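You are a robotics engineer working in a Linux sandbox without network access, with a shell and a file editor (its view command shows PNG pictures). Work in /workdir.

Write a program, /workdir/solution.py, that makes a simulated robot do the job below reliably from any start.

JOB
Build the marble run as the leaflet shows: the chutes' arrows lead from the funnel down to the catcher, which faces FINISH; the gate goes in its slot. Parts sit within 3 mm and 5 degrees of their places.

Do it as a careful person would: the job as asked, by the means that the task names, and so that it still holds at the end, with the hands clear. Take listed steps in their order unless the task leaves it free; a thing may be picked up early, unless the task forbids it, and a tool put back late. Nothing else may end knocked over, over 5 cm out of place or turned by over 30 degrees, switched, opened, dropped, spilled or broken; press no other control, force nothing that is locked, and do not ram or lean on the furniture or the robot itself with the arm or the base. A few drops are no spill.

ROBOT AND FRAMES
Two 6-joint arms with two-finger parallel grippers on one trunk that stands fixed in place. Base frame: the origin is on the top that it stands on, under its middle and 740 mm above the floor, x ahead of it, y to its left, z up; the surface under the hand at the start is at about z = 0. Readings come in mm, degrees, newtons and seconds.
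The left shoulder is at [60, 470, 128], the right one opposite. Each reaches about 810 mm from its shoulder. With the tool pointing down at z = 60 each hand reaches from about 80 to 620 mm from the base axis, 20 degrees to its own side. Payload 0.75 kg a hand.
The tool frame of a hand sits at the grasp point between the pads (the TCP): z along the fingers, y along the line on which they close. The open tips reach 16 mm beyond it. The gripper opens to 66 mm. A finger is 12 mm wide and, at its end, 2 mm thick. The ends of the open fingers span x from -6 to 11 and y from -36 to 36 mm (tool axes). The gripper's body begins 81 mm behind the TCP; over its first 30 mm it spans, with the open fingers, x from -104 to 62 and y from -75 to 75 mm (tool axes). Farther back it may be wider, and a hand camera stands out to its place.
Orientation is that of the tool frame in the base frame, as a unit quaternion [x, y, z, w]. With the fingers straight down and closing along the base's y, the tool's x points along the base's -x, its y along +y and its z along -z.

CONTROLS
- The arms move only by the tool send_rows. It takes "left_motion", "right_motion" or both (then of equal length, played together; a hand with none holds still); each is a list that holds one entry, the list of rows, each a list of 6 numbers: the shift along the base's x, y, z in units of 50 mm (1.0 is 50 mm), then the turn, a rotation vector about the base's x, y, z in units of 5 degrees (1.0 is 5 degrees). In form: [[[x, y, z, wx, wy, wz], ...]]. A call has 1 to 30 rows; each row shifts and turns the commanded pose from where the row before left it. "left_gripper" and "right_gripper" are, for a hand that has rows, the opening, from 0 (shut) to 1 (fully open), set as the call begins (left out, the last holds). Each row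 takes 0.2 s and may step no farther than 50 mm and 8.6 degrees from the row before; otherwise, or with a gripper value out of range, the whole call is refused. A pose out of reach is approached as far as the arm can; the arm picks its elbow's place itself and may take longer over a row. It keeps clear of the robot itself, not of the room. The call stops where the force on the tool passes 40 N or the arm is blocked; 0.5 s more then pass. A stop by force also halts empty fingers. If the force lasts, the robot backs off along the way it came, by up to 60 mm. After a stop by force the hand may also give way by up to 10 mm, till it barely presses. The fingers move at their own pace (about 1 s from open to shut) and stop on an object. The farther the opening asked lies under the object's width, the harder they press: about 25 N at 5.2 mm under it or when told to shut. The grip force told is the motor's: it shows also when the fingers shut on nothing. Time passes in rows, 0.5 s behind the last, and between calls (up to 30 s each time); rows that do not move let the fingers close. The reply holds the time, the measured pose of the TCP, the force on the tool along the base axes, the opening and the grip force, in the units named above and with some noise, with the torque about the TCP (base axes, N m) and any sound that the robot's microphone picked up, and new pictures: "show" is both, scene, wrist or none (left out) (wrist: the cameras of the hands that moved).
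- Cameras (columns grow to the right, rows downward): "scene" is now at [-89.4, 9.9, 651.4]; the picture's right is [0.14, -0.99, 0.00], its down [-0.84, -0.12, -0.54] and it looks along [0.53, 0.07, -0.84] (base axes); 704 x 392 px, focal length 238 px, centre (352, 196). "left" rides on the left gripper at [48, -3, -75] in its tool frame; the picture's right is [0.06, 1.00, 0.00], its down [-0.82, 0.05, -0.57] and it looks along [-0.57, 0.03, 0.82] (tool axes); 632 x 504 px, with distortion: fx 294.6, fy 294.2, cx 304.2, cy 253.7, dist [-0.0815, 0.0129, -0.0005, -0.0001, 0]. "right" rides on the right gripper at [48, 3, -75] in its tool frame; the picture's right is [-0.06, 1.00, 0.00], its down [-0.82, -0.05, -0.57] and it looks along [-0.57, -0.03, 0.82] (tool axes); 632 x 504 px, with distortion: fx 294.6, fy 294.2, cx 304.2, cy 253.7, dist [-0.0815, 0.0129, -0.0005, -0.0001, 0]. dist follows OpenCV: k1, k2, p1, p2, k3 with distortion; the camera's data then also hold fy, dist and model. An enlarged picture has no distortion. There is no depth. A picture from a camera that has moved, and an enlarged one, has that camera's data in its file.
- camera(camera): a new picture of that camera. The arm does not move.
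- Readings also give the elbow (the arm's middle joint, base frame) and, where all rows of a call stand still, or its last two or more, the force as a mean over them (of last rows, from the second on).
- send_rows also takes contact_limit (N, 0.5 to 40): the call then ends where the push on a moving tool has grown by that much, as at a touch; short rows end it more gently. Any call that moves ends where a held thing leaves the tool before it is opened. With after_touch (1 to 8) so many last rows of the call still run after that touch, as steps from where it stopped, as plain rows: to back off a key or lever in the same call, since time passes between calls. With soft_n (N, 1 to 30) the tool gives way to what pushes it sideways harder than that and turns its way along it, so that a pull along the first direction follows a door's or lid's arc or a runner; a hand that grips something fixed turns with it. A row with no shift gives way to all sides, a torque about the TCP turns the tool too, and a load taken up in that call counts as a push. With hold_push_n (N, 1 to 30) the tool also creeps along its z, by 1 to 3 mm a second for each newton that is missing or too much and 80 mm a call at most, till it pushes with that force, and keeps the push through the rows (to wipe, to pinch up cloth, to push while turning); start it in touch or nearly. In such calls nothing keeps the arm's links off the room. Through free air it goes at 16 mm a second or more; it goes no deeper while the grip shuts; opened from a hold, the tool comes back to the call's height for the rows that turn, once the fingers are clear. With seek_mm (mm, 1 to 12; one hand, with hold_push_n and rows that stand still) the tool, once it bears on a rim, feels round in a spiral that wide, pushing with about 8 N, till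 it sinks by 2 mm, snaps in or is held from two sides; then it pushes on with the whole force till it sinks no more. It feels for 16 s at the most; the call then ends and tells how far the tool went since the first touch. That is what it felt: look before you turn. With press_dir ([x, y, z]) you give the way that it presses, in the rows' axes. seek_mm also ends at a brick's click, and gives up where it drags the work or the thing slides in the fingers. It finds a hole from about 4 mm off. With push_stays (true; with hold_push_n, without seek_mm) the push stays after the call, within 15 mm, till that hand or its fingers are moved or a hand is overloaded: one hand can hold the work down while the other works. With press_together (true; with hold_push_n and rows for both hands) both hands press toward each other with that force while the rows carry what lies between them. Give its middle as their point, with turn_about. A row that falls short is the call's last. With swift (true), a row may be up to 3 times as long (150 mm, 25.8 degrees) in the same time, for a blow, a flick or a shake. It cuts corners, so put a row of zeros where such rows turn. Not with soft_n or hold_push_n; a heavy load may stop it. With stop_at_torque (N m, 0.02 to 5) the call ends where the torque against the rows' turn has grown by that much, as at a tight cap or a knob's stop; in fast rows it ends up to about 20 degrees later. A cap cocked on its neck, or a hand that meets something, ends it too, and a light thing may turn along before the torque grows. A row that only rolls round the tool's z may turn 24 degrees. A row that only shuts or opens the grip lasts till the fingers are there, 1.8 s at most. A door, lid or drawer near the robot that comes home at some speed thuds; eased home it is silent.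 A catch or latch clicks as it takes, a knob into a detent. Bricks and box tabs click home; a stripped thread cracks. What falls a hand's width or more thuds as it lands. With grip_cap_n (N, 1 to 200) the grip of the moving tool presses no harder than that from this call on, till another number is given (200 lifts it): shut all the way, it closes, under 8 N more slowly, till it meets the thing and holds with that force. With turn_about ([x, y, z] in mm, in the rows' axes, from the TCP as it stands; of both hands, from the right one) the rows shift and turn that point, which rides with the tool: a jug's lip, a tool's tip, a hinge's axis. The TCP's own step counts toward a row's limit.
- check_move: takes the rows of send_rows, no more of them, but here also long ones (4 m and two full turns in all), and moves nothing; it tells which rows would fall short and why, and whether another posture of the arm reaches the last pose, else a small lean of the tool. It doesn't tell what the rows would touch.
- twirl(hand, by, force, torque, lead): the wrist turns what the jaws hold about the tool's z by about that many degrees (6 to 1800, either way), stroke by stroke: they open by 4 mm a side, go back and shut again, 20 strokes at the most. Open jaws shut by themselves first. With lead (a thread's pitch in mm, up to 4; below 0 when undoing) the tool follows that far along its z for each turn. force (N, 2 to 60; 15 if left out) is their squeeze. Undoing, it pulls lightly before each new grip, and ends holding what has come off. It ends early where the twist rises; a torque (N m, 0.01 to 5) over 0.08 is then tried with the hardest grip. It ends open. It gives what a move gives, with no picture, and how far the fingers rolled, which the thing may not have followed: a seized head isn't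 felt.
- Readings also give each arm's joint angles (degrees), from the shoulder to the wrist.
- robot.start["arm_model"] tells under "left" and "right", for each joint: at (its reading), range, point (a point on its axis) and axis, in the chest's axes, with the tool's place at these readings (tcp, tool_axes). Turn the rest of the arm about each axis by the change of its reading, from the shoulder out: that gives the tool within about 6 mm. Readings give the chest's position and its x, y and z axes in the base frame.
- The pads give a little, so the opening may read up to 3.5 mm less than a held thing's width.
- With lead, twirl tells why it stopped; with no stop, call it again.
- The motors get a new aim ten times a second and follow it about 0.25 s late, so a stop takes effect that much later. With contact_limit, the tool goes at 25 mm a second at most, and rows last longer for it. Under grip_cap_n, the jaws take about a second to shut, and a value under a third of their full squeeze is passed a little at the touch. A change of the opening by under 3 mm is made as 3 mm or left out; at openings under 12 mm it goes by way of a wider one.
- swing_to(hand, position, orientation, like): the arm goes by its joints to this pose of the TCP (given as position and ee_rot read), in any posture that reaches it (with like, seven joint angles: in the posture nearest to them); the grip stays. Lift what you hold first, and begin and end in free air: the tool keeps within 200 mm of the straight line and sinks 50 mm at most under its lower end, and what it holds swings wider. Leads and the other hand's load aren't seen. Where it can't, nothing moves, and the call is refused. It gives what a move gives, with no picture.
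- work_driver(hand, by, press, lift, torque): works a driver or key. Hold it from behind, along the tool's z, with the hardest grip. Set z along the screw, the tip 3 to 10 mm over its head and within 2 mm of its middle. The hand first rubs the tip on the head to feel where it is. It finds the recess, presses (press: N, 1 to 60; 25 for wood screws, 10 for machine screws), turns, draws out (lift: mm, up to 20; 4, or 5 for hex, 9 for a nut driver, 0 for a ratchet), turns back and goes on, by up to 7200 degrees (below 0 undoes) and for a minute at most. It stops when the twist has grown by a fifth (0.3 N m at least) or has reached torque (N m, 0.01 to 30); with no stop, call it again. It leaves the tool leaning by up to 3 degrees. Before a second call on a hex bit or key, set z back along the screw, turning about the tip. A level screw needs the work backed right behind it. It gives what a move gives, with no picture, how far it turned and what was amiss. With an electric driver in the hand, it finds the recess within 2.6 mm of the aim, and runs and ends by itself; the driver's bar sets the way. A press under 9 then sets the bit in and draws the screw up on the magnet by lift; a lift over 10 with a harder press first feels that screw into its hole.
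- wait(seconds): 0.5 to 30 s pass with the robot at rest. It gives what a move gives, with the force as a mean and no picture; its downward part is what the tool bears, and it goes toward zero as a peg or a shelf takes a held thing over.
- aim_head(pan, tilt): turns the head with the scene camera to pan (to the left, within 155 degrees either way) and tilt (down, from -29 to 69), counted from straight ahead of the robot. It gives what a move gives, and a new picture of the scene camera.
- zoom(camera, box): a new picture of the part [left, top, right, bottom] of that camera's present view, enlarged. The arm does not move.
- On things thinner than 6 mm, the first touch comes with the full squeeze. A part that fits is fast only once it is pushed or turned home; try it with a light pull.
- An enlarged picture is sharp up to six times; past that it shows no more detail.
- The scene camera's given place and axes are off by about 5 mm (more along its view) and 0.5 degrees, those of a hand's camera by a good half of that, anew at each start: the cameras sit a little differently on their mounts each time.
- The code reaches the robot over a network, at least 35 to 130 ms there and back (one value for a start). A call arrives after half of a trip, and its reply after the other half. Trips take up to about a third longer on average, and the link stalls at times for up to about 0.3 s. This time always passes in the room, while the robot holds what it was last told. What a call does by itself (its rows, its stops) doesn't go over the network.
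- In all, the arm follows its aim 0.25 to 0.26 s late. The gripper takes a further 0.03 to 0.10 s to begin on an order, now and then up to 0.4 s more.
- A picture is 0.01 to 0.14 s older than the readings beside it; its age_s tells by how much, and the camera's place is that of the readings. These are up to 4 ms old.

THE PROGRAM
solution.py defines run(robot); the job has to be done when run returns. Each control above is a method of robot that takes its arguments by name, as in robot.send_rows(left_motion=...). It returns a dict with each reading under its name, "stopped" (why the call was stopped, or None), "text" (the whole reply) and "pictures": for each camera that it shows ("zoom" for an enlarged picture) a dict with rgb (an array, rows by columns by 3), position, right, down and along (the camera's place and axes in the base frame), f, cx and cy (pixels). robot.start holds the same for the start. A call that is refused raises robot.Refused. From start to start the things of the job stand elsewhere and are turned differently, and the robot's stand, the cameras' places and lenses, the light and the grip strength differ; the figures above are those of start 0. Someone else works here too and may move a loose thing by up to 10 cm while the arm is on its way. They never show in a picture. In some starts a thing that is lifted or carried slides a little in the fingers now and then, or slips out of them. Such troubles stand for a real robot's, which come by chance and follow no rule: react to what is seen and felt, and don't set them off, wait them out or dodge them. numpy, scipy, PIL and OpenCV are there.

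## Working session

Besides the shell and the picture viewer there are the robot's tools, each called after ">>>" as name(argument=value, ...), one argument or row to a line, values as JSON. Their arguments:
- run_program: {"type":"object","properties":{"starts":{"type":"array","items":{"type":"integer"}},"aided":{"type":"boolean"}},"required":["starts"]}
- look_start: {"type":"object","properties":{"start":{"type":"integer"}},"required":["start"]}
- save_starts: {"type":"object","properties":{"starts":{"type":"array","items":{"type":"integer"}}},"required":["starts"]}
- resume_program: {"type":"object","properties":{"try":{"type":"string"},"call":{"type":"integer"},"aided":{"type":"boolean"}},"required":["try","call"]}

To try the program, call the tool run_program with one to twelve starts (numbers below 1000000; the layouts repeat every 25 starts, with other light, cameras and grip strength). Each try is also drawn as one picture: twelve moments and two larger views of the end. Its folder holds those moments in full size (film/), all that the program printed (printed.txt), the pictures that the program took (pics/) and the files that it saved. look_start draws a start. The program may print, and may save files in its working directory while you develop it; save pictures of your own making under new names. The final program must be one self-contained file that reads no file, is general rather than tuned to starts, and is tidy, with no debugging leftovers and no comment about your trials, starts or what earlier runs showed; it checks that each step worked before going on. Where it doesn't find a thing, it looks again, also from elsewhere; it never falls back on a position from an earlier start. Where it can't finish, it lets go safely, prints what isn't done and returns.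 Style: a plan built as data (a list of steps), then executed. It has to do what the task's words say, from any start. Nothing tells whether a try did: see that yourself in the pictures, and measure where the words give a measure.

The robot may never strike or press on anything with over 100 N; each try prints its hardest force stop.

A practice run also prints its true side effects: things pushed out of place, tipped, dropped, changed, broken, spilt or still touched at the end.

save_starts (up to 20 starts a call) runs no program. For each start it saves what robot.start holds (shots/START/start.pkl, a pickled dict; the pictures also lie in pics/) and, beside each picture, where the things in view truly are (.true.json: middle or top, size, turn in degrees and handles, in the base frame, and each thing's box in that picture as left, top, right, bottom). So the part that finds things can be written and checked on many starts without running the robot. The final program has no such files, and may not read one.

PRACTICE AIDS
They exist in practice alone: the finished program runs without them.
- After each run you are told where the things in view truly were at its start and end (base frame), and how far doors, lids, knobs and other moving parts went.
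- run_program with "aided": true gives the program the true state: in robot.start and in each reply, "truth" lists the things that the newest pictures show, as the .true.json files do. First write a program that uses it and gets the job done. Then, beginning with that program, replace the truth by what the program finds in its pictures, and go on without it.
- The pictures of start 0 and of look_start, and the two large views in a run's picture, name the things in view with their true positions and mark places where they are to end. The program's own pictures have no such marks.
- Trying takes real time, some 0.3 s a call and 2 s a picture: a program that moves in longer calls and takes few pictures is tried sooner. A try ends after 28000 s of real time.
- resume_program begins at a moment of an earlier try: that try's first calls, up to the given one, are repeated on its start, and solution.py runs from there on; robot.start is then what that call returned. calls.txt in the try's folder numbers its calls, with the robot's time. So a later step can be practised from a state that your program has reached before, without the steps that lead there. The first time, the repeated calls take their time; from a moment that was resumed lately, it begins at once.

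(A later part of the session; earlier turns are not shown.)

>>> run_program(
  starts=[144,145,146,147,148,149,150,132],
)

```text
start 144: the program ran to its end; ended at 617 s after 241 calls; force stops 0; side effects: none; picture: runs/025_start144/film.png
truly, at the start (base frame, mm): tower column middle [87.0, -138.0, 20.0], turned 96.0 degrees; tower column middle [116.0, -244.0, 20.0], turned 121.0 degrees; tower column middle [420.0, -362.0, 20.0], turned 167.0 degrees; tower column middle [365.0, 485.0, 20.0], turned 99.0 degrees; tower column middle [245.0, 208.0, 20.0], turned -27.0 degrees; marble chute middle [306.0, 359.0, 20.0], turned -32.0 degrees; marble chute middle [312.0, -273.0, 20.0], turned 114.0 degrees; marble chute middle [436.0, 308.0, 20.0], turned -87.0 degrees; marble chute middle [424.0, -197.0, 20.0], turned -96.0 degrees; marble catcher middle [363.0, 238.0, 20.0], turned -66.0 degrees; start funnel middle [140.0, 116.0, 16.0], turned 51.0 degrees; start gate middle [495.0, -120.0, 7.0], turned 54.0 degrees; marble run board middle [335.0, 30.0, 16.0], turned -90.0 degrees; marble run leaflet middle [629.0, 30.0, 133.0], turned -90.0 degrees; crank handle middle [385.0, 625.0, 13.0], turned -90.0 degrees; thumb nut middle [305.0, 635.0, 7.0], turned -90.0 degrees
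truly, at the end (base frame, mm): tower column middle [418.0, 30.0, 139.0], turned 143.0 degrees; tower column middle [305.0, -35.0, 75.0], turned 105.0 degrees; tower column middle [305.0, -35.0, 43.0], turned -150.0 degrees; tower column middle [305.0, 95.0, 107.0], turned 39.0 degrees; tower column middle [418.0, 30.0, 43.0], turned -133.0 degrees; marble chute middle [361.0, 63.0, 75.0], turned 150.0 degrees; marble chute middle [361.0, -2.0, 107.0], turned 30.0 degrees; marble chute middle [305.0, 30.0, 139.0], turned -90.0 degrees; marble chute middle [362.0, 62.0, 171.0], turned 150.0 degrees; marble catcher middle [288.0, 95.0, 43.0], turned -180.0 degrees; start funnel middle [418.0, 30.0, 199.0], turned -130.0 degrees; start gate middle [361.0, 62.0, 181.0], turned -30.0 degrees; medium spacer middle [275.0, 700.0, 12.0], turned -90.0 degrees; long spacer middle [275.0, 760.0, 17.0], turned -90.0 degrees; thumb nut middle [305.0, 635.0, 7.0], turned -90.0 degrees; short spacer middle [335.0, 700.0, 6.0], turned -90.0 degrees
The marble run is built.

start 145: the program ran to its end; ended at 652 s after 255 calls; force stops 0; side effects: none; picture: runs/025_start145/film.png
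truly, at the start (base frame, mm): tower column middle [316.0, -233.0, 20.0], turned -74.0 degrees; tower column middle [109.0, -311.0, 20.0], turned -147.0 degrees; tower column middle [182.0, -216.0, 20.0], turned -53.0 degrees; tower column middle [516.0, 225.0, 20.0], turned 82.0 degrees; tower column middle [66.0, 198.0, 20.0], turned 21.0 degrees; marble chute middle [181.0, 290.0, 20.0], turned -19.0 degrees; marble chute middle [4.0, -151.0, 20.0], turned -102.0 degrees; marble chute middle [364.0, 350.0, 20.0], turned -71.0 degrees; marble chute middle [443.0, -422.0, 20.0], turned -146.0 degrees; marble catcher middle [220.0, 385.0, 20.0], turned -7.0 degrees; start funnel middle [252.0, 167.0, 16.0], turned -6.0 degrees; start gate middle [235.0, -386.0, 7.0], turned 71.0 degrees; marble run board middle [285.0, -20.0, 16.0], turned -90.0 degrees; marble run leaflet middle [555.0, -64.0, 133.0], turned -92.0 degrees; crank handle middle [335.0, 575.0, 13.0], turned -90.0 degrees; thumb nut middle [255.0, 585.0, 7.0], turned -90.0 degrees
truly, at the end (base frame, mm): tower column middle [255.0, -85.0, 43.0], turned -60.0 degrees; tower column middle [368.0, -20.0, 139.0], turned -42.0 degrees; tower column middle [255.0, -85.0, 75.0], turned -53.0 degrees; tower column middle [368.0, -20.0, 43.0], turned 143.0 degrees; tower column middle [255.0, 45.0, 107.0], turned 51.0 degrees; marble chute middle [311.0, 13.0, 75.0], turned 150.0 degrees; marble chute middle [311.0, -53.0, 107.0], turned 30.0 degrees; marble chute middle [255.0, -20.0, 139.0], turned -90.0 degrees; marble chute middle [311.0, 13.0, 171.0], turned 150.0 degrees; marble catcher middle [238.0, 45.0, 43.0], turned -180.0 degrees; start funnel middle [367.0, -20.0, 199.0], turned 143.0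 degrees; start gate middle [311.0, 12.0, 181.0], turned -30.0 degrees; long spacer middle [225.0, 710.0, 17.0], turned -90.0 degrees; medium spacer middle [225.0, 650.0, 12.0], turned -90.0 degrees; thumb nut middle [255.0, 585.0, 7.0], turned -90.0 degrees; medium spacer middle [285.0, 710.0, 12.0], turned -90.0 degrees
The marble run is built.

start 146: the program ran to its end; ended at 627 s after 250 calls; force stops 0; side effects: none; picture: runs/025_start146/film.png
truly, at the start (base frame, mm): tower column middle [280.0, -226.0, 20.0], turned -171.0 degrees; tower column middle [448.0, -236.0, 20.0], turned -63.0 degrees; tower column middle [85.0, -337.0, 20.0], turned 128.0 degrees; tower column middle [200.0, 140.0, 20.0], turned 82.0 degrees; tower column middle [130.0, -40.0, 20.0], turned -142.0 degrees; marble chute middle [329.0, 178.0, 20.0], turned -110.0 degrees; marble chute middle [360.0, -289.0, 20.0], turned 99.0 degrees; marble chute middle [548.0, 233.0, 20.0], turned 150.0 degrees; marble chute middle [499.0, -379.0, 20.0], turned 36.0 degrees; marble catcher middle [110.0, 205.0, 20.0], turned 170.0 degrees; start funnel middle [227.0, 345.0, 16.0], turned 100.0 degrees; start gate middle [181.0, -234.0, 7.0], turned -111.0 degrees; marble run board middle [335.0, -70.0, 16.0], turned -90.0 degrees; marble run leaflet middle [629.0, -70.0, 133.0], turned -90.0 degrees; gate rest middle [355.0, -495.0, 8.0], turned -90.0 degrees
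truly, at the end (base frame, mm): tower column middle [418.0, -70.0, 139.0], turned 96.0 degrees; tower column middle [305.0, -135.0, 43.0], turned 98.0 degrees; tower column middle [305.0, -5.0, 107.0], turned 98.0 degrees; tower column middle [305.0, -135.0, 75.0], turned -172.0 degrees; marble chute middle [361.0, -38.0, 75.0], turned 150.0 degrees; marble chute middle [362.0, -103.0, 107.0], turned 30.0 degrees; marble chute middle [305.0, -70.0, 139.0], turned -90.0 degrees; marble chute middle [361.0, -38.0, 171.0], turned 150.0 degrees; marble catcher middle [288.0, -5.0, 43.0], turned -180.0 degrees; start funnel middle [417.0, -70.0, 199.0], turned -127.0 degrees; start gate middle [361.0, -38.0, 181.0], turned -30.0 degrees; long spacer middle [275.0, 660.0, 17.0], turned -90.0 degrees; medium spacer middle [275.0, 600.0, 12.0], turned -90.0 degrees; short spacer middle [275.0, 720.0, 6.0], turned -90.0 degrees; medium spacer middle [335.0, 660.0, 12.0], turned -90.0 degrees; short spacer middle [335.0, 600.0, 6.0], turned -90.0 degrees
The marble run is built.

start 147: the program ran to its end; ended at 652 s after 247 calls; force stops 0; side effects: none; picture: runs/025_start147/film.png
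truly, at the start (base frame, mm): tower column middle [107.0, -162.0, 20.0], turned -81.0 degrees; tower column middle [334.0, -450.0, 20.0], turned 119.0 degrees; tower column middle [478.0, -370.0, 20.0], turned 118.0 degrees; tower column middle [220.0, 196.0, 20.0], turned 134.0 degrees; tower column middle [194.0, 60.0, 20.0], turned -101.0 degrees; marble chute middle [406.0, 342.0, 20.0], turned 176.0 degrees; marble chute middle [404.0, -349.0, 20.0], turned 85.0 degrees; marble chute middle [361.0, 226.0, 20.0], turned -11.0 degrees; marble chute middle [201.0, -329.0, 20.0], turned 7.0 degrees; marble catcher middle [210.0, 314.0, 20.0], turned 3.0 degrees; start funnel middle [386.0, 130.0, 16.0], turned -47.0 degrees; start gate middle [222.0, -442.0, 7.0], turned 33.0 degrees; marble run board middle [335.0, -120.0, 16.0], turned -90.0 degrees; marble run leaflet middle [629.0, -120.0, 133.0], turned -90.0 degrees; crank handle middle [385.0, 475.0, 13.0], turned -90.0 degrees
truly, at the end (base frame, mm): tower column middle [305.0, -185.0, 43.0], turned 164.0 degrees; tower column middle [306.0, -185.0, 75.0], turned 178.0 degrees; tower column middle [305.0, -56.0, 107.0], turned -90.0 degrees; tower column middle [418.0, -120.0, 139.0], turned -130.0 degrees; marble chute middle [362.0, -88.0, 75.0], turned 150.0 degrees; marble chute middle [362.0, -153.0, 107.0], turned 30.0 degrees; marble chute middle [306.0, -121.0, 139.0], turned -90.0 degrees; marble chute middle [362.0, -87.0, 171.0], turned 150.0 degrees; marble catcher middle [288.0, -55.0, 43.0], turned -180.0 degrees; start funnel middle [419.0, -119.0, 199.0], turned -2.0 degrees; start gate middle [362.0, -87.0, 181.0], turned -30.0 degrees; long spacer middle [275.0, 610.0, 17.0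], turned -90.0 degrees; short spacer middle [275.0, 670.0, 6.0], turned -90.0 degrees; medium spacer middle [275.0, 550.0, 12.0], turned -90.0 degrees; medium spacer middle [335.0, 610.0, 12.0], turned -90.0 degrees; thumb nut middle [335.0, 670.0, 7.0], turned -90.0 degrees
The marble run is built.

start 148: the program ran to its end; ended at 610 s after 246 calls; force stops 0; side effects: none; picture: runs/025_start148/film.png
truly, at the start (base frame, mm): tower column middle [169.0, -79.0, 20.0], turned -154.0 degrees; tower column middle [270.0, -452.0, 20.0], turned -128.0 degrees; tower column middle [266.0, -138.0, 20.0], turned -24.0 degrees; tower column middle [485.0, 176.0, 20.0], turned 89.0 degrees; tower column middle [475.0, 355.0, 20.0], turned -2.0 degrees; marble chute middle [260.0, 325.0, 20.0], turned 164.0 degrees; marble chute middle [411.0, -229.0, 20.0], turned 85.0 degrees; marble chute middle [403.0, 251.0, 20.0], turned -85.0 degrees; marble chute middle [569.0, -370.0, 20.0], turned -13.0 degrees; marble catcher middle [115.0, 55.0, 20.0], turned -178.0 degrees; start funnel middle [263.0, 467.0, 16.0], turned 37.0 degrees; start gate middle [229.0, -300.0, 7.0], turned 8.0 degrees; marble run board middle [335.0, 30.0, 16.0], turned -90.0 degrees; gate rest middle [355.0, -395.0, 8.0], turned -90.0 degrees; marble run leaflet middle [629.0, 30.0, 133.0], turned -90.0 degrees
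truly, at the end (base frame, mm): tower column middle [305.0, -34.0, 75.0], turned -169.0 degrees; tower column middle [305.0, -34.0, 43.0], turned -68.0 degrees; tower column middle [418.0, 31.0, 43.0], turned 142.0 degrees; tower column middle [418.0, 30.0, 139.0], turned -92.0 degrees; tower column middle [305.0, 96.0, 107.0], turned -32.0 degrees; marble chute middle [362.0, 63.0, 75.0], turned 150.0 degrees; marble chute middle [362.0, -2.0, 107.0], turned 30.0 degrees; marble chute middle [305.0, 30.0, 139.0], turned -90.0 degrees; marble chute middle [362.0, 63.0, 171.0], turned 150.0 degrees; marble catcher middle [288.0, 95.0, 43.0], turned -180.0 degrees; start funnel middle [418.0, 30.0, 199.0], turned 128.0 degrees; start gate middle [362.0, 63.0, 181.0], turned -30.0 degrees; medium spacer middle [275.0, 700.0, 12.0], turned -90.0 degrees; long spacer middle [275.0, 760.0, 17.0], turned -90.0 degrees; thumb nut middle [305.0, 635.0, 7.0], turned -90.0 degrees; short spacer middle [335.0, 700.0, 6.0], turned -90.0 degrees
The marble run is built.

start 149: the program ran to its end; ended at 1092 s after 569 calls; force stops 3, the hardest at 44 N; side effects: none; picture: runs/025_start149/film.png
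truly, at the start (base frame, mm): tower column middle [102.0, -22.0, 20.0], turned -117.0 degrees; tower column middle [133.0, -334.0, 20.0], turned -103.0 degrees; tower column middle [126.0, -138.0, 20.0], turned -135.0 degrees; tower column middle [482.0, 203.0, 20.0], turned -108.0 degrees; tower column middle [343.0, 434.0, 20.0], turned 165.0 degrees; marble chute middle [356.0, 264.0, 20.0], turned 99.0 degrees; marble chute middle [344.0, -245.0, 20.0], turned 113.0 degrees; marble chute middle [255.0, 563.0, 20.0], turned 172.0 degrees; marble chute middle [563.0, -391.0, 20.0], turned -119.0 degrees; marble catcher middle [237.0, 284.0, 20.0], turned -13.0 degrees; start funnel middle [47.0, 266.0, 16.0], turned -81.0 degrees; start gate middle [425.0, -278.0, 7.0], turned 88.0 degrees; marble run board middle [335.0, 30.0, 16.0], turned -90.0 degrees; marble run leaflet middle [629.0, 30.0, 133.0], turned -90.0 degrees; gate rest middle [355.0, -395.0, 8.0], turned -90.0 degrees
truly, at the end (base frame, mm): tower column middle [102.0, -22.0, 20.0], turned -117.0 degrees; tower column middle [133.0, -334.0, 20.0], turned -103.0 degrees; tower column middle [126.0, -138.0, 20.0], turned -135.0 degrees; tower column middle [482.0, 203.0, 20.0], turned -108.0 degrees; tower column middle [343.0, 434.0, 20.0], turned 165.0 degrees; marble chute middle [356.0, 264.0, 20.0], turned 99.0 degrees; marble chute middle [344.0, -245.0, 20.0], turned 113.0 degrees; marble chute middle [255.0, 563.0, 20.0], turned 172.0 degrees; marble chute middle [563.0, -391.0, 20.0], turned -119.0 degrees; marble catcher middle [169.0, 353.0, 20.0], turned -78.0 degrees; start funnel middle [47.0, 266.0, 16.0], turned -81.0 degrees; start gate middle [425.0, -278.0, 7.0], turned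 88.0 degrees; medium spacer middle [275.0, 700.0, 12.0], turned -90.0 degrees; long spacer middle [275.0, 760.0, 17.0], turned -90.0 degrees; thumb nut middle [305.0, 635.0, 7.0], turned -90.0 degrees; short spacer middle [335.0, 700.0, 6.0], turned -90.0 degrees
Trouble: the catcher does not go in
Trouble: the catcher does not go in
Trouble: the catcher does not go in
Trouble: the catcher does not go in
Trouble: the catcher does not go in
Trouble: the catcher does not go in
Trouble: the catcher does not go in
Trouble: the catcher does not go in
Trouble: the left arm was stopped: stopped in row 10 (left hand): the force on the tool passed its limit at 44 N (the readings are from after the stop); the commanded pose is now the measured one
Trouble: the left arm was stopped: stopped in row 4 (left hand): the force on the tool passed its limit at 40 N (the readings are from after the stop); the commanded pose is now the measured one
Trouble: the left arm was stopped: stopped in row 3 (left hand): the force on the tool passed its limit at 44 N (the readings are from after the stop); the commanded pose is now the measured one
Not done: catcher on A, storey 0
Not done: column on B, storey 0
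Not done: column on C, storey 0
Not done: blue chute on C to A, storey 1
Not done: column on B, storey 1
Not done: red chute on B to C, storey 2
Not done: column on A, storey 2
Not done: purple chute on A to B, storey 3
Not done: column on C, storey 3
Not done: green chute on C to A, storey 4
Not done: gate on C to A, storey 4
Not done: funnel on C, storey 5

start 150: the program ran to its end; ended at 636 s after 268 calls; force stops 0; side effects: none; picture: runs/025_start150/film.png
truly, at the start (base frame, mm): tower column middle [65.0, -96.0, 20.0], turned -37.0 degrees; tower column middle [355.0, -367.0, 20.0], turned -68.0 degrees; tower column middle [453.0, -132.0, 20.0], turned 96.0 degrees; tower column middle [249.0, 216.0, 20.0], turned 168.0 degrees; tower column middle [54.0, 186.0, 20.0], turned -160.0 degrees; marble chute middle [509.0, 296.0, 20.0], turned -178.0 degrees; marble chute middle [370.0, -233.0, 20.0], turned -101.0 degrees; marble chute middle [589.0, 427.0, 20.0], turned 83.0 degrees; marble chute middle [533.0, -359.0, 20.0], turned -102.0 degrees; marble catcher middle [273.0, 313.0, 20.0], turned 65.0 degrees; start funnel middle [216.0, 481.0, 16.0], turned -163.0 degrees; start gate middle [471.0, -371.0, 7.0], turned 110.0 degrees; marble run board middle [335.0, 30.0, 16.0], turned -90.0 degrees; marble run leaflet middle [592.0, -5.0, 133.0], turned -89.0 degrees; gate rest middle [451.0, -339.0, 8.0], turned -120.0 degrees
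truly, at the end (base frame, mm): tower column middle [418.0, 29.0, 139.0], turned 38.0 degrees; tower column middle [305.0, -35.0, 75.0], turned -53.0 degrees; tower column middle [305.0, -35.0, 43.0], turned 97.0 degrees; tower column middle [418.0, 30.0, 43.0], turned 169.0 degrees; tower column middle [305.0, 95.0, 107.0], turned -116.0 degrees; marble chute middle [361.0, 63.0, 75.0], turned 150.0 degrees; marble chute middle [361.0, -3.0, 107.0], turned 30.0 degrees; marble chute middle [305.0, 30.0, 139.0], turned -90.0 degrees; marble chute middle [362.0, 62.0, 171.0], turned 150.0 degrees; marble catcher middle [288.0, 95.0, 43.0], turned -180.0 degrees; start funnel middle [418.0, 29.0, 199.0], turned -87.0 degrees; start gate middle [361.0, 62.0, 181.0], turned 150.0 degrees; medium spacer middle [275.0, 700.0, 12.0], turned -90.0 degrees; long spacer middle [275.0, 760.0, 17.0], turned -90.0 degrees; thumb nut middle [305.0, 635.0, 7.0], turned -90.0 degrees; short spacer middle [335.0, 700.0, 6.0], turned -90.0 degrees
The marble run is built.

start 132: the program ran to its end; ended at 615 s after 322 calls; force stops 0; side effects: none; picture: runs/025_start132/film.png
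truly, at the start (base frame, mm): tower column middle [188.0, -333.0, 20.0], turned 131.0 degrees; tower column middle [124.0, -583.0, 20.0], turned -169.0 degrees; tower column middle [344.0, -523.0, 20.0], turned -14.0 degrees; tower column middle [543.0, 107.0, 20.0], turned -78.0 degrees; tower column middle [429.0, 228.0, 20.0], turned -168.0 degrees; marble chute middle [179.0, 189.0, 20.0], turned -122.0 degrees; marble chute middle [377.0, -377.0, 20.0], turned 161.0 degrees; marble chute middle [356.0, 119.0, 20.0], turned -153.0 degrees; marble chute middle [487.0, -541.0, 20.0], turned 70.0 degrees; marble catcher middle [106.0, -41.0, 20.0], turned -42.0 degrees; start funnel middle [437.0, 5.0, 16.0], turned 31.0 degrees; start gate middle [247.0, -422.0, 7.0], turned -27.0 degrees; crank handle middle [385.0, 425.0, 13.0], turned -90.0 degrees; output pointer middle [415.0, 493.0, 5.0], turned -90.0 degrees; short spacer middle [335.0, 500.0, 6.0], turned -90.0 degrees; thumb nut middle [305.0, 435.0, 7.0], turned -90.0 degrees
truly, at the end (base frame, mm): tower column middle [305.0, -235.0, 43.0], turned 100.0 degrees; tower column middle [124.0, -583.0, 20.0], turned -169.0 degrees; tower column middle [418.0, -170.0, 43.0], turned 30.0 degrees; tower column middle [305.0, -105.0, 107.0], turned -125.0 degrees; tower column middle [305.0, -234.0, 75.0], turned 116.0 degrees; marble chute middle [361.0, -137.0, 75.0], turned 150.0 degrees; marble chute middle [361.0, -202.0, 107.0], turned 30.0 degrees; marble chute middle [305.0, -169.0, 139.0], turned -90.0 degrees; marble chute middle [487.0, -541.0, 20.0], turned 70.0 degrees; marble catcher middle [288.0, -105.0, 43.0], turned 180.0 degrees; start funnel middle [437.0, 5.0, 16.0], turned 31.0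 degrees; start gate middle [247.0, -422.0, 7.0], turned -27.0 degrees; short spacer middle [275.0, 620.0, 6.0], turned -90.0 degrees; long spacer middle [275.0, 560.0, 17.0], turned -90.0 degrees; thumb nut middle [335.0, 620.0, 7.0], turned -90.0 degrees; medium spacer middle [275.0, 500.0, 12.0], turned -90.0 degrees
Trouble: there is no column within reach
Trouble: there is no column within reach
Trouble: there is no column within reach
Trouble: there is no column within reach
Trouble: there is no column within reach
Trouble: there is no column within reach
Trouble: there is no column within reach
Trouble: there is no column within reach
Trouble: there is no column within reach
Trouble: there is no column within reach
Trouble: there is no column within reach
Not done: column on C, storey 3
Not done: green chute on C to A, storey 4
Not done: gate on C to A, storey 4
Not done: funnel on C, storey 5
```

```bash
cd /workdir; cat L; grep -v '  fit' runs/025_start149/log.txt | cut -c1-220 | head -50
```

```text
#!/bin/bash
# L start [pattern]: key lines of the newest log of that start
d=$(ls -d runs/*_start$1 | tail -1); grep -v "  fit " $d/log.txt | grep -E "${2:-TROUBLE|STOP|SLID|NOT|REPLAN|end|LOW|Error|SOUND|hand search}" | cut -c1-${W:-190}
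[ 21   17s] survey 21s board [328.7  36.4   0.7] leaflet [533.9  38.6   0.7] wall 742 done 0 missing {} | funnel(39,269,16) catcher(229,290,19) column(474,211,20) column(131,-330,20) column(332,440,20) column(122,-134,20
[ 29   74s] calibrated left 7 [ -0.4  -0.1  -0.2   3.    0.5  -1.9  -5.1   3.1 -12.3   0.1   0.    0.  -10.1   0.7  -0.9   0.    0.3] lens [-1.8 -0.2 -2.3]
[ 40  120s] calibrated right 7 [ 0.1 -0.3 -0.1  2.3  0.9 -0.  -0.9  0.5 -2.  -0.2 -0.2 -0.1  3.9  0.7  0.9  0.2  0.2] lens [-0.9  0.3 -2.4]
[ 40  120s] MOVE catcher(229,290,19) -> A0 left cost 1.1 (0.0,1.1) lean 0,0 plan 0s
[ 45  136s]    taken gap 36.9 hold [-0.2  0.  -1.6  0.  -0.3  0. ]
[ 48  148s]    lined up [-0.1  0.6 13.6  0.3  0.6  0.2] hold [-1.2  2.  -1.2 -0.   1.3  3.2] place-belief [ 0.1  0.1 -0.3]
[ 49  151s]    pressed [ 0.1 -1.2 10.3] F [-2.6  2.6 23.6]
[ 51  154s]    pressed [ 0.  -0.9 19.9] F [-4.1  8.3 37.8]
[ 53  157s]   NOT HOME [-0.3  2.1 20.9  1.2  0.3  0.3]
[ 56  162s]    lined up [ 1.8 -0.5 11.9 -0.  -0.   0.2] hold [-0.8  1.9 -1.6 -0.2 -0.2  3.4] place-belief [ 0.1  0.1 -0.3]
[ 57  165s]    pressed [ 0.9 -0.9 11. ] F [-0.9  1.8 22.9]
[ 59  168s]   NOT HOME [-0.4  1.9 22.5  0.8  0.6  0.2]
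[ 62  172s]    lined up [-1.2  0.2 12.8  0.2  0.1 -0.4] hold [-0.8  1.9 -1.6 -0.2 -0.2  3.4] place-belief [-0.1  0.2 -0.1]
[ 63  175s]    pressed [ 0.4 -0.5 10.6] F [-3.5  2.5 25.1]
[ 65  178s]   NOT HOME [-1.9  0.3 20.6  0.7 -0.  -0.1]
[ 67  181s]    lined up [ 2.   0.  13.3  0.2 -0.   0. ] hold [-0.8  1.9 -1.6 -0.2 -0.2  3.5] place-belief [-0.1  0.1 -0.1]
[ 68  183s]    pressed [ 2.3 -1.  10.8] F [ 0.9  0.2 23.1]
[ 70  186s]    pressed [-0.1 -1.1 20. ] F [-6.1  8.5 35.9]
[ 72  189s]   NOT HOME [-1.3  2.6 23.6  0.4  0.5  0.4]
[ 74  193s]    lined up [-3.2  0.4 12.2  0.   0.   0. ] hold [-0.8  1.9 -1.6 -0.2 -0.2  3.5] place-belief [-0.1 -0.2 -0.4]
[ 75  195s]    pressed [-0.9 -0.2 10.9] F [-2.5  3.9 25.7]
[ 77  198s]   NOT HOME [-1.3  0.9 22.1  0.6  0.4  0.1]
[ 77  198s]   TROUBLE the catcher does not go in
[ 81  208s]    pressed [-0.1 -0.6  2.5] F [ 0.3  2.  17.4]
[103  224s] survey 11s board [328.7  36.4   0.7] leaflet [533.9  38.6   0.7] wall 742 done 0 missing {} | funnel(39,269,16) catcher(140,149,18) column(474,211,19) column(131,-330,20) column(332,441,20) column(122,-134,20
[103  224s] MOVE catcher(140,149,18) -> A0 left cost 1.9 (0.0,0.9) lean 0,0 plan 0s
[107  249s]    taken gap 36.5 hold [-0.1 -0.  -0.2  0.  -0.2 -0. ]
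[108  254s]   SLID [-0.9  2.   0.2 -0.   0.2  6.1] gap 36.5
[109  256s]    lined up [ 0.4 -0.3 12.7  0.2  0.3 -0. ] hold [-0.5  2.5 -0.4 -0.1 -0.  -6.2] place-belief [-0.1  0.2 -0.2]
[110  258s]    pressed [ 0.3 -0.3  9.6] F [-1.6  2.1 21.6]
[112  261s]    pressed [ 0.2 -0.1 18.4] F [-5.2  8.  34.6]
[114  264s]   NOT HOME [-0.8  0.8 19.3  0.5  0.5 -0.1]
[116  267s]    lined up [ 0.9  0.8 13.5  0.1  0.1  0.3] hold [-0.5  2.5 -0.4 -0.1  0.1 -6.2] place-belief [ 0.  -0.1 -0.1]
[117  270s]    pressed [1.2 0.  9.3] F [-0.3  0.3 21.5]
[119  273s]    pressed [-0.   0.1 18.3] F [-5.2  9.1 35.6]
[121  276s]   NOT HOME [-1.1  1.6 22.   0.9  0.6  0. ]
[123  279s]    lined up [-1.4 -0.7 12.3  0.   0.  -0.1] hold [-0.6  2.5 -0.4 -0.   0.2 -6.2] place-belief [ 0.  -0.1 -0.1]
[124  281s]    pressed [-0.6 -0.1  9.5] F [-3.3  4.7 22. ]
[126  285s]    pressed [ 0.2  0.  18.4] F [-3.8  6.  33.6]
[128  288s]   NOT HOME [-0.5 -0.3 19.5  0.4  0.5  0.1]
[129  289s]    lined up [ 2.5 -0.9 13.3  0.1  0.1 -0.2] hold [-0.6  2.5 -0.4 -0.1  0.1 -6.2] place-belief [ 0.3  0.1 -0.1]
[130  292s]    pressed [ 1.8 -0.   9.6] F [ 2.   2.3 21.9]
[132  295s]    pressed [-0.1  0.2 18.5] F [-4.9  6.7 36.5]
[134  298s]   NOT HOME [ 0.7  0.4 19.8  0.6  0.6  0.1]
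[136  302s]    lined up [-1.9 -0.5 12.1  0.1  0.  -0. ] hold [-0.6  2.5 -0.4  0.1  0.1 -6.2] place-belief [ 0.1 -0.2  0.1]
[137  304s]    pressed [-1.8 -0.1  9.1] F [-6.6  6.  22.5]
[139  308s]    pressed [ 0.3  0.  18.4] F [-7.5 10.9 35.1]
[141  311s]   NOT HOME [-1.4  1.  18.8  0.6  0.8  0.2]
[141  311s]   TROUBLE the catcher does not go in
[145  322s]    pressed [-0.1 -2.2  2.6] F [-1.5  1.2 20.4]
```

```bash
cd /workdir && grep -E 'survey|TROUBLE|search' runs/025_start132/log.txt | cut -c1-330 | head -8; for s in 144 145 146 147 148 150; do echo $s; grep -E 'TROUBLE|SLID|NOT|SHORT|STOP|SOUND|REPLAN|LOW' runs/025_start$s/log.txt | cut -c1-140; done
```

```text
[ 21   13s] survey 33s board [ 338.3 -160.2    0.1] leaflet [ 543.7 -160.     0.1] wall 741 done 0 missing {'column': 1} | funnel(441,15,16) catcher(110,-32,19) column(432,238,20) column(192,-324,20) column(546,117,20) column(349,-513,20) gate(251,-413,7 t90) blue(183,198,19) red(382,-368,19) purple(360,129,19) green(493,-532,19
[ 42  130s]   hand search column 6s column(557,-179,21 t90)
[149  426s]   TROUBLE there is no column within reach
[169  438s] survey 16s board [ 338.3 -160.2    0.1] leaflet [ 543.7 -160.     0.1] wall 741 done 8 missing {} | funnel(440,16,16) gate(251,-413,7 t90) green(493,-530,19) column(557,-179,21 t90)
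[169  438s]   TROUBLE there is no column within reach
[186  457s] survey 17s board [ 338.3 -160.2    0.1] leaflet [ 543.7 -160.     0.1] wall 741 done 8 missing {} | funnel(440,16,16) gate(251,-413,7 t90) green(493,-530,19) column(557,-179,21 t90)
[186  457s]   TROUBLE there is no column within reach
[203  477s] survey 15s board [ 338.3 -160.2    0.1] leaflet [ 543.7 -160.     0.1] wall 741 done 8 missing {} | funnel(440,16,16) gate(251,-413,7 t90) green(493,-530,19) column(557,-179,21 t90)
144
[150  437s]   SLID [ 2.4 -0.2 -7.8 -0.1 -5.6 -0.1] gap 27.2
145
[156  444s]     LOW loose green chute [71. 78.]
[170  484s]     LOW loose green chute [79. 87.]
146
[ 55  176s]     LOW loose column [9.]
[ 55  176s]   REPLAN
[150  434s]   SLID [ 0.5 -0.2 -4.6 -0.1 -2.6 -0. ] gap 36.5
[198  547s]     LOW sight gate 0.66 n 108 
[209  560s]     LOW sight gate 0.66 n 107 
[219  589s]   SLID [-1.2 -0.  -4.5 -0.  -1.3 -0. ] gap 55.7
147
[106  307s]     LOW loose red chute [0. 0.]
[106  307s]   REPLAN
148
[120  331s]     LOW loose column [30.]
[120  331s]   REPLAN
150
```

```bash
cd /workdir && C=3 python3 show.py 149 43 46 47 48 50 108 && cp pics/m1.png pics/m2.png && sed -n '/^\[ 4[0-9]/p' runs/025_start149/log.txt | cut -c1-150 | head -40
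```

```text
Traceback (most recent call last):
  File "/workdir/show.py", line 30, in <module>
    ims=[one(int(a)) for a in sys.argv[2:]];cols=min(len(ims),int(os.environ.get('C',3)))
         ~~~^^^^^^^^
  File "/workdir/show.py", line 13, in one
    p=files[n];j=json.load(open(p.replace('.png','.json')));im=np.array(Image.open(p).convert('RGB'))
      ~~~~~^^^
KeyError: 46
```

View /workdir/pics/m2.png

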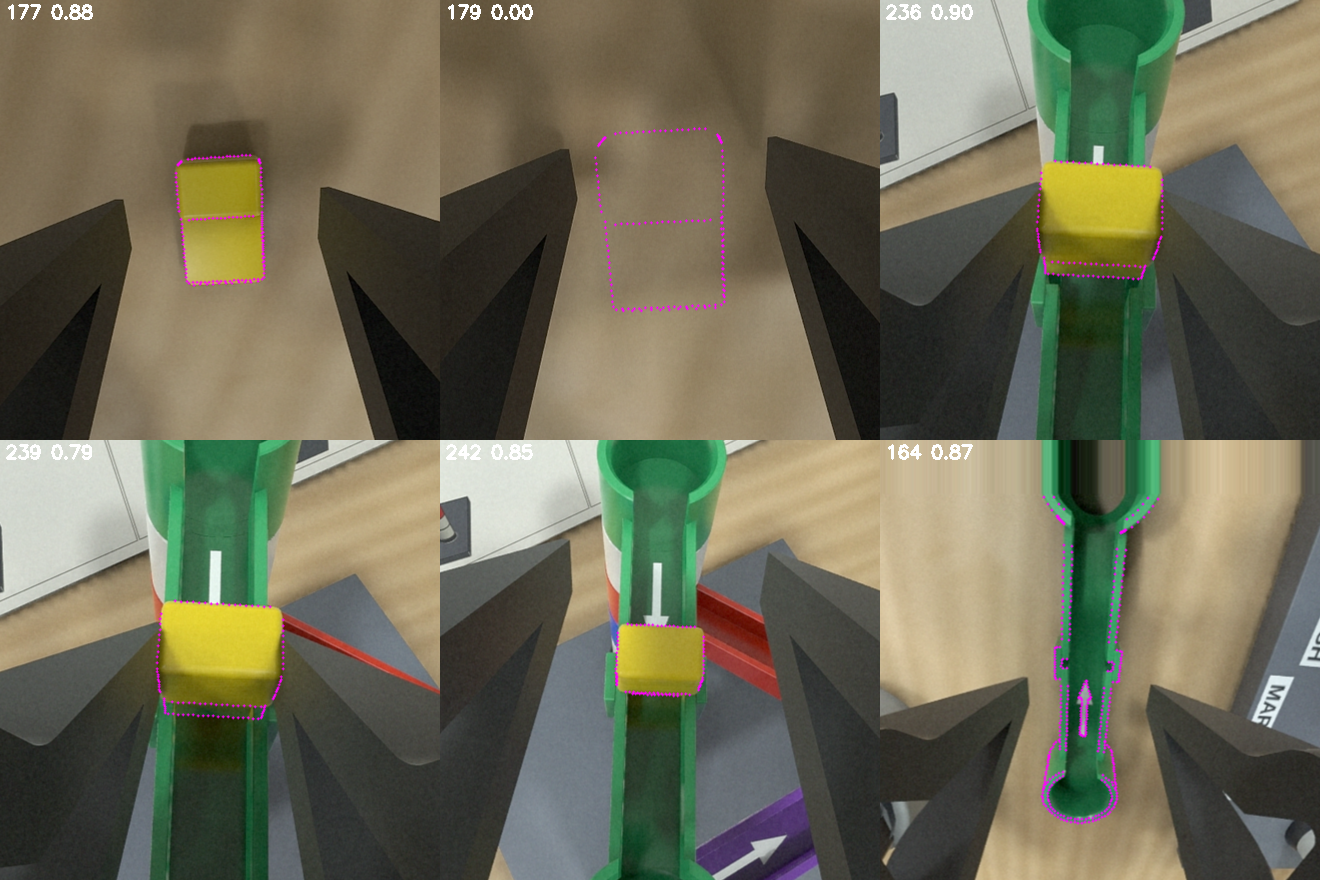

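```bash
cd /workdir && sed -n '/^\[ [234][0-9]/p' runs/025_start149/log.txt | cut -c1-130 | sed -n '2,60p'; Z=190 S=440 C=3 python3 show.py 149 43 47 48 50 52 108
```

```text
[ 22   46s]       fit None 0.83 639 [  5.  -10.3 -11.1  -1.2   1.9  -0.8]
[ 23   50s]       fit None 0.87 700 [ 1.  12.5 -8.9  1.   0.5  0.7]
[ 24   54s]       fit None 0.86 696 [-4.1  5.   3.9  0.  -0.6  0. ]
[ 25   59s]       fit None 0.82 722 [ 1.7 -0.1  0.8 -0.3  0.1 -0. ]
[ 26   63s]       fit None 0.84 752 [-0.2 -1.   0.3  0.1 -0.2  0.2]
[ 27   68s]       fit None 0.86 725 [-0.6 -0.2  0.1 -0.1  0.1 -0. ]
[ 28   72s]       fit None 0.81 719 [-0.3  0.2  0.2 -0.2 -0.1  0. ]
[ 28   72s]       fit None 0.80 166 [-1.8  1.9  2.5  0.   0.  -1.1]
[ 29   74s]       fit None 0.81 166 [ 0.5  1.  -0.7 -0.1  0.  -0.1]
[ 29   74s] calibrated left 7 [ -0.4  -0.1  -0.2   3.    0.5  -1.9  -5.1   3.1 -12.3   0.1   0.    0.  -10.1   0.7  -0.9   0.    0
[ 32   89s]       fit None 0.86 686 [ 8.2 -2.1 -3.  -0.9 -2.   0.4]
[ 33   94s]       fit None 0.91 659 [ 2.3 -2.9 -1.5 -0.4 -0.7 -0.4]
[ 34   98s]       fit None 0.91 679 [-0.8  0.1 -0.3 -0.2 -0.   0. ]
[ 35  101s]       fit None 0.93 670 [-1.2  0.1 -0.8  0.3 -0.1  0.1]
[ 37  110s]       fit None 0.94 722 [-0.4  0.1  0.1  0.1 -0.2  0.1]
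[ 38  113s]       fit None 0.93 603 [ 0.1 -0.   0.4  0.1  0.1  0. ]
[ 39  118s]       fit None 0.90 691 [ 0.7 -0.2 -0.1 -0.1 -0.1 -0.2]
[ 39  118s]       fit None 0.99 166 [-1.   1.5  2.  -0.3  0.1 -0.2]
[ 40  120s]       fit None 0.96 166 [-0.1 -0.   0.2 -0.  -0.  -0. ]
[ 40  120s] calibrated right 7 [ 0.1 -0.3 -0.1  2.3  0.9 -0.  -0.9  0.5 -2.  -0.2 -0.2 -0.1  3.9  0.7  0.9  0.2  0.2] lens [-0.9  
[ 40  120s] MOVE catcher(229,290,19) -> A0 left cost 1.1 (0.0,1.1) lean 0,0 plan 0s
[ 42  130s]       fit teal 0.90 215 [-0.4 -0.7  0.6  0.3 -0.  -0.3]
[ 42  130s]       fit sight catcher 0.90 n 215 
[ 43  132s]       fit teal 0.91 202 [-0.3 -0.   0.2  0.1 -0.2 -0.1]
[ 43  132s]       fit sight catcher 0.91 n 202 
[ 45  136s]    taken gap 36.9 hold [-0.2  0.  -1.6  0.  -0.3  0. ]
[ 47  146s]       fit teal 0.51 201 [-1.6  0.4 -0.  -0.6  0.5 -0.8]
[ 47  146s]       fit teal 0.80 202 [ 0.6  1.9  0.1 -0.5  0.7 -3.2]
[ 47  146s]       fit teal 0.80 202 [ 0.6  2.   8.  -0.5  0.7 -3.2]
[ 47  146s]       fit teal 0.80 206 [ 0.6  2.  12.1 -0.5  0.7 -3.3]
[ 47  146s]       fit sight catcher 0.80 n 202 
[ 47  146s]       fit None 0.85 293 [0.1 0.  0.1 0.2 0.  0.1]
[ 48  148s]       fit teal 0.61 200 [-0.2  1.8  0.  -0.7  0.2  0.3]
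[ 48  148s]       fit teal 0.79 200 [-0.4  0.2 -0.4  0.5  0.9  0.1]
[ 48  148s]       fit teal 0.80 201 [-0.4  2.2  7.6 -0.1  1.  -3.1]
[ 48  148s]       fit teal 0.79 201 [-0.4  0.2 11.5  0.5  0.9  0.1]
[ 48  148s]       fit sight catcher 0.79 n 200 
[ 48  148s]       fit None 0.94 161 [ 0.2  0.1 -0.2 -0.2 -0.3 -0. ]
[ 48  148s]    lined up [-0.1  0.6 13.6  0.3  0.6  0.2] hold [-1.2  2.  -1.2 -0.   1.3  3.2] place-belief [ 0.1  0.1 -0.3]
[ 49  151s]    pressed [ 0.1 -1.2 10.3] F [-2.6  2.6 23.6]
```

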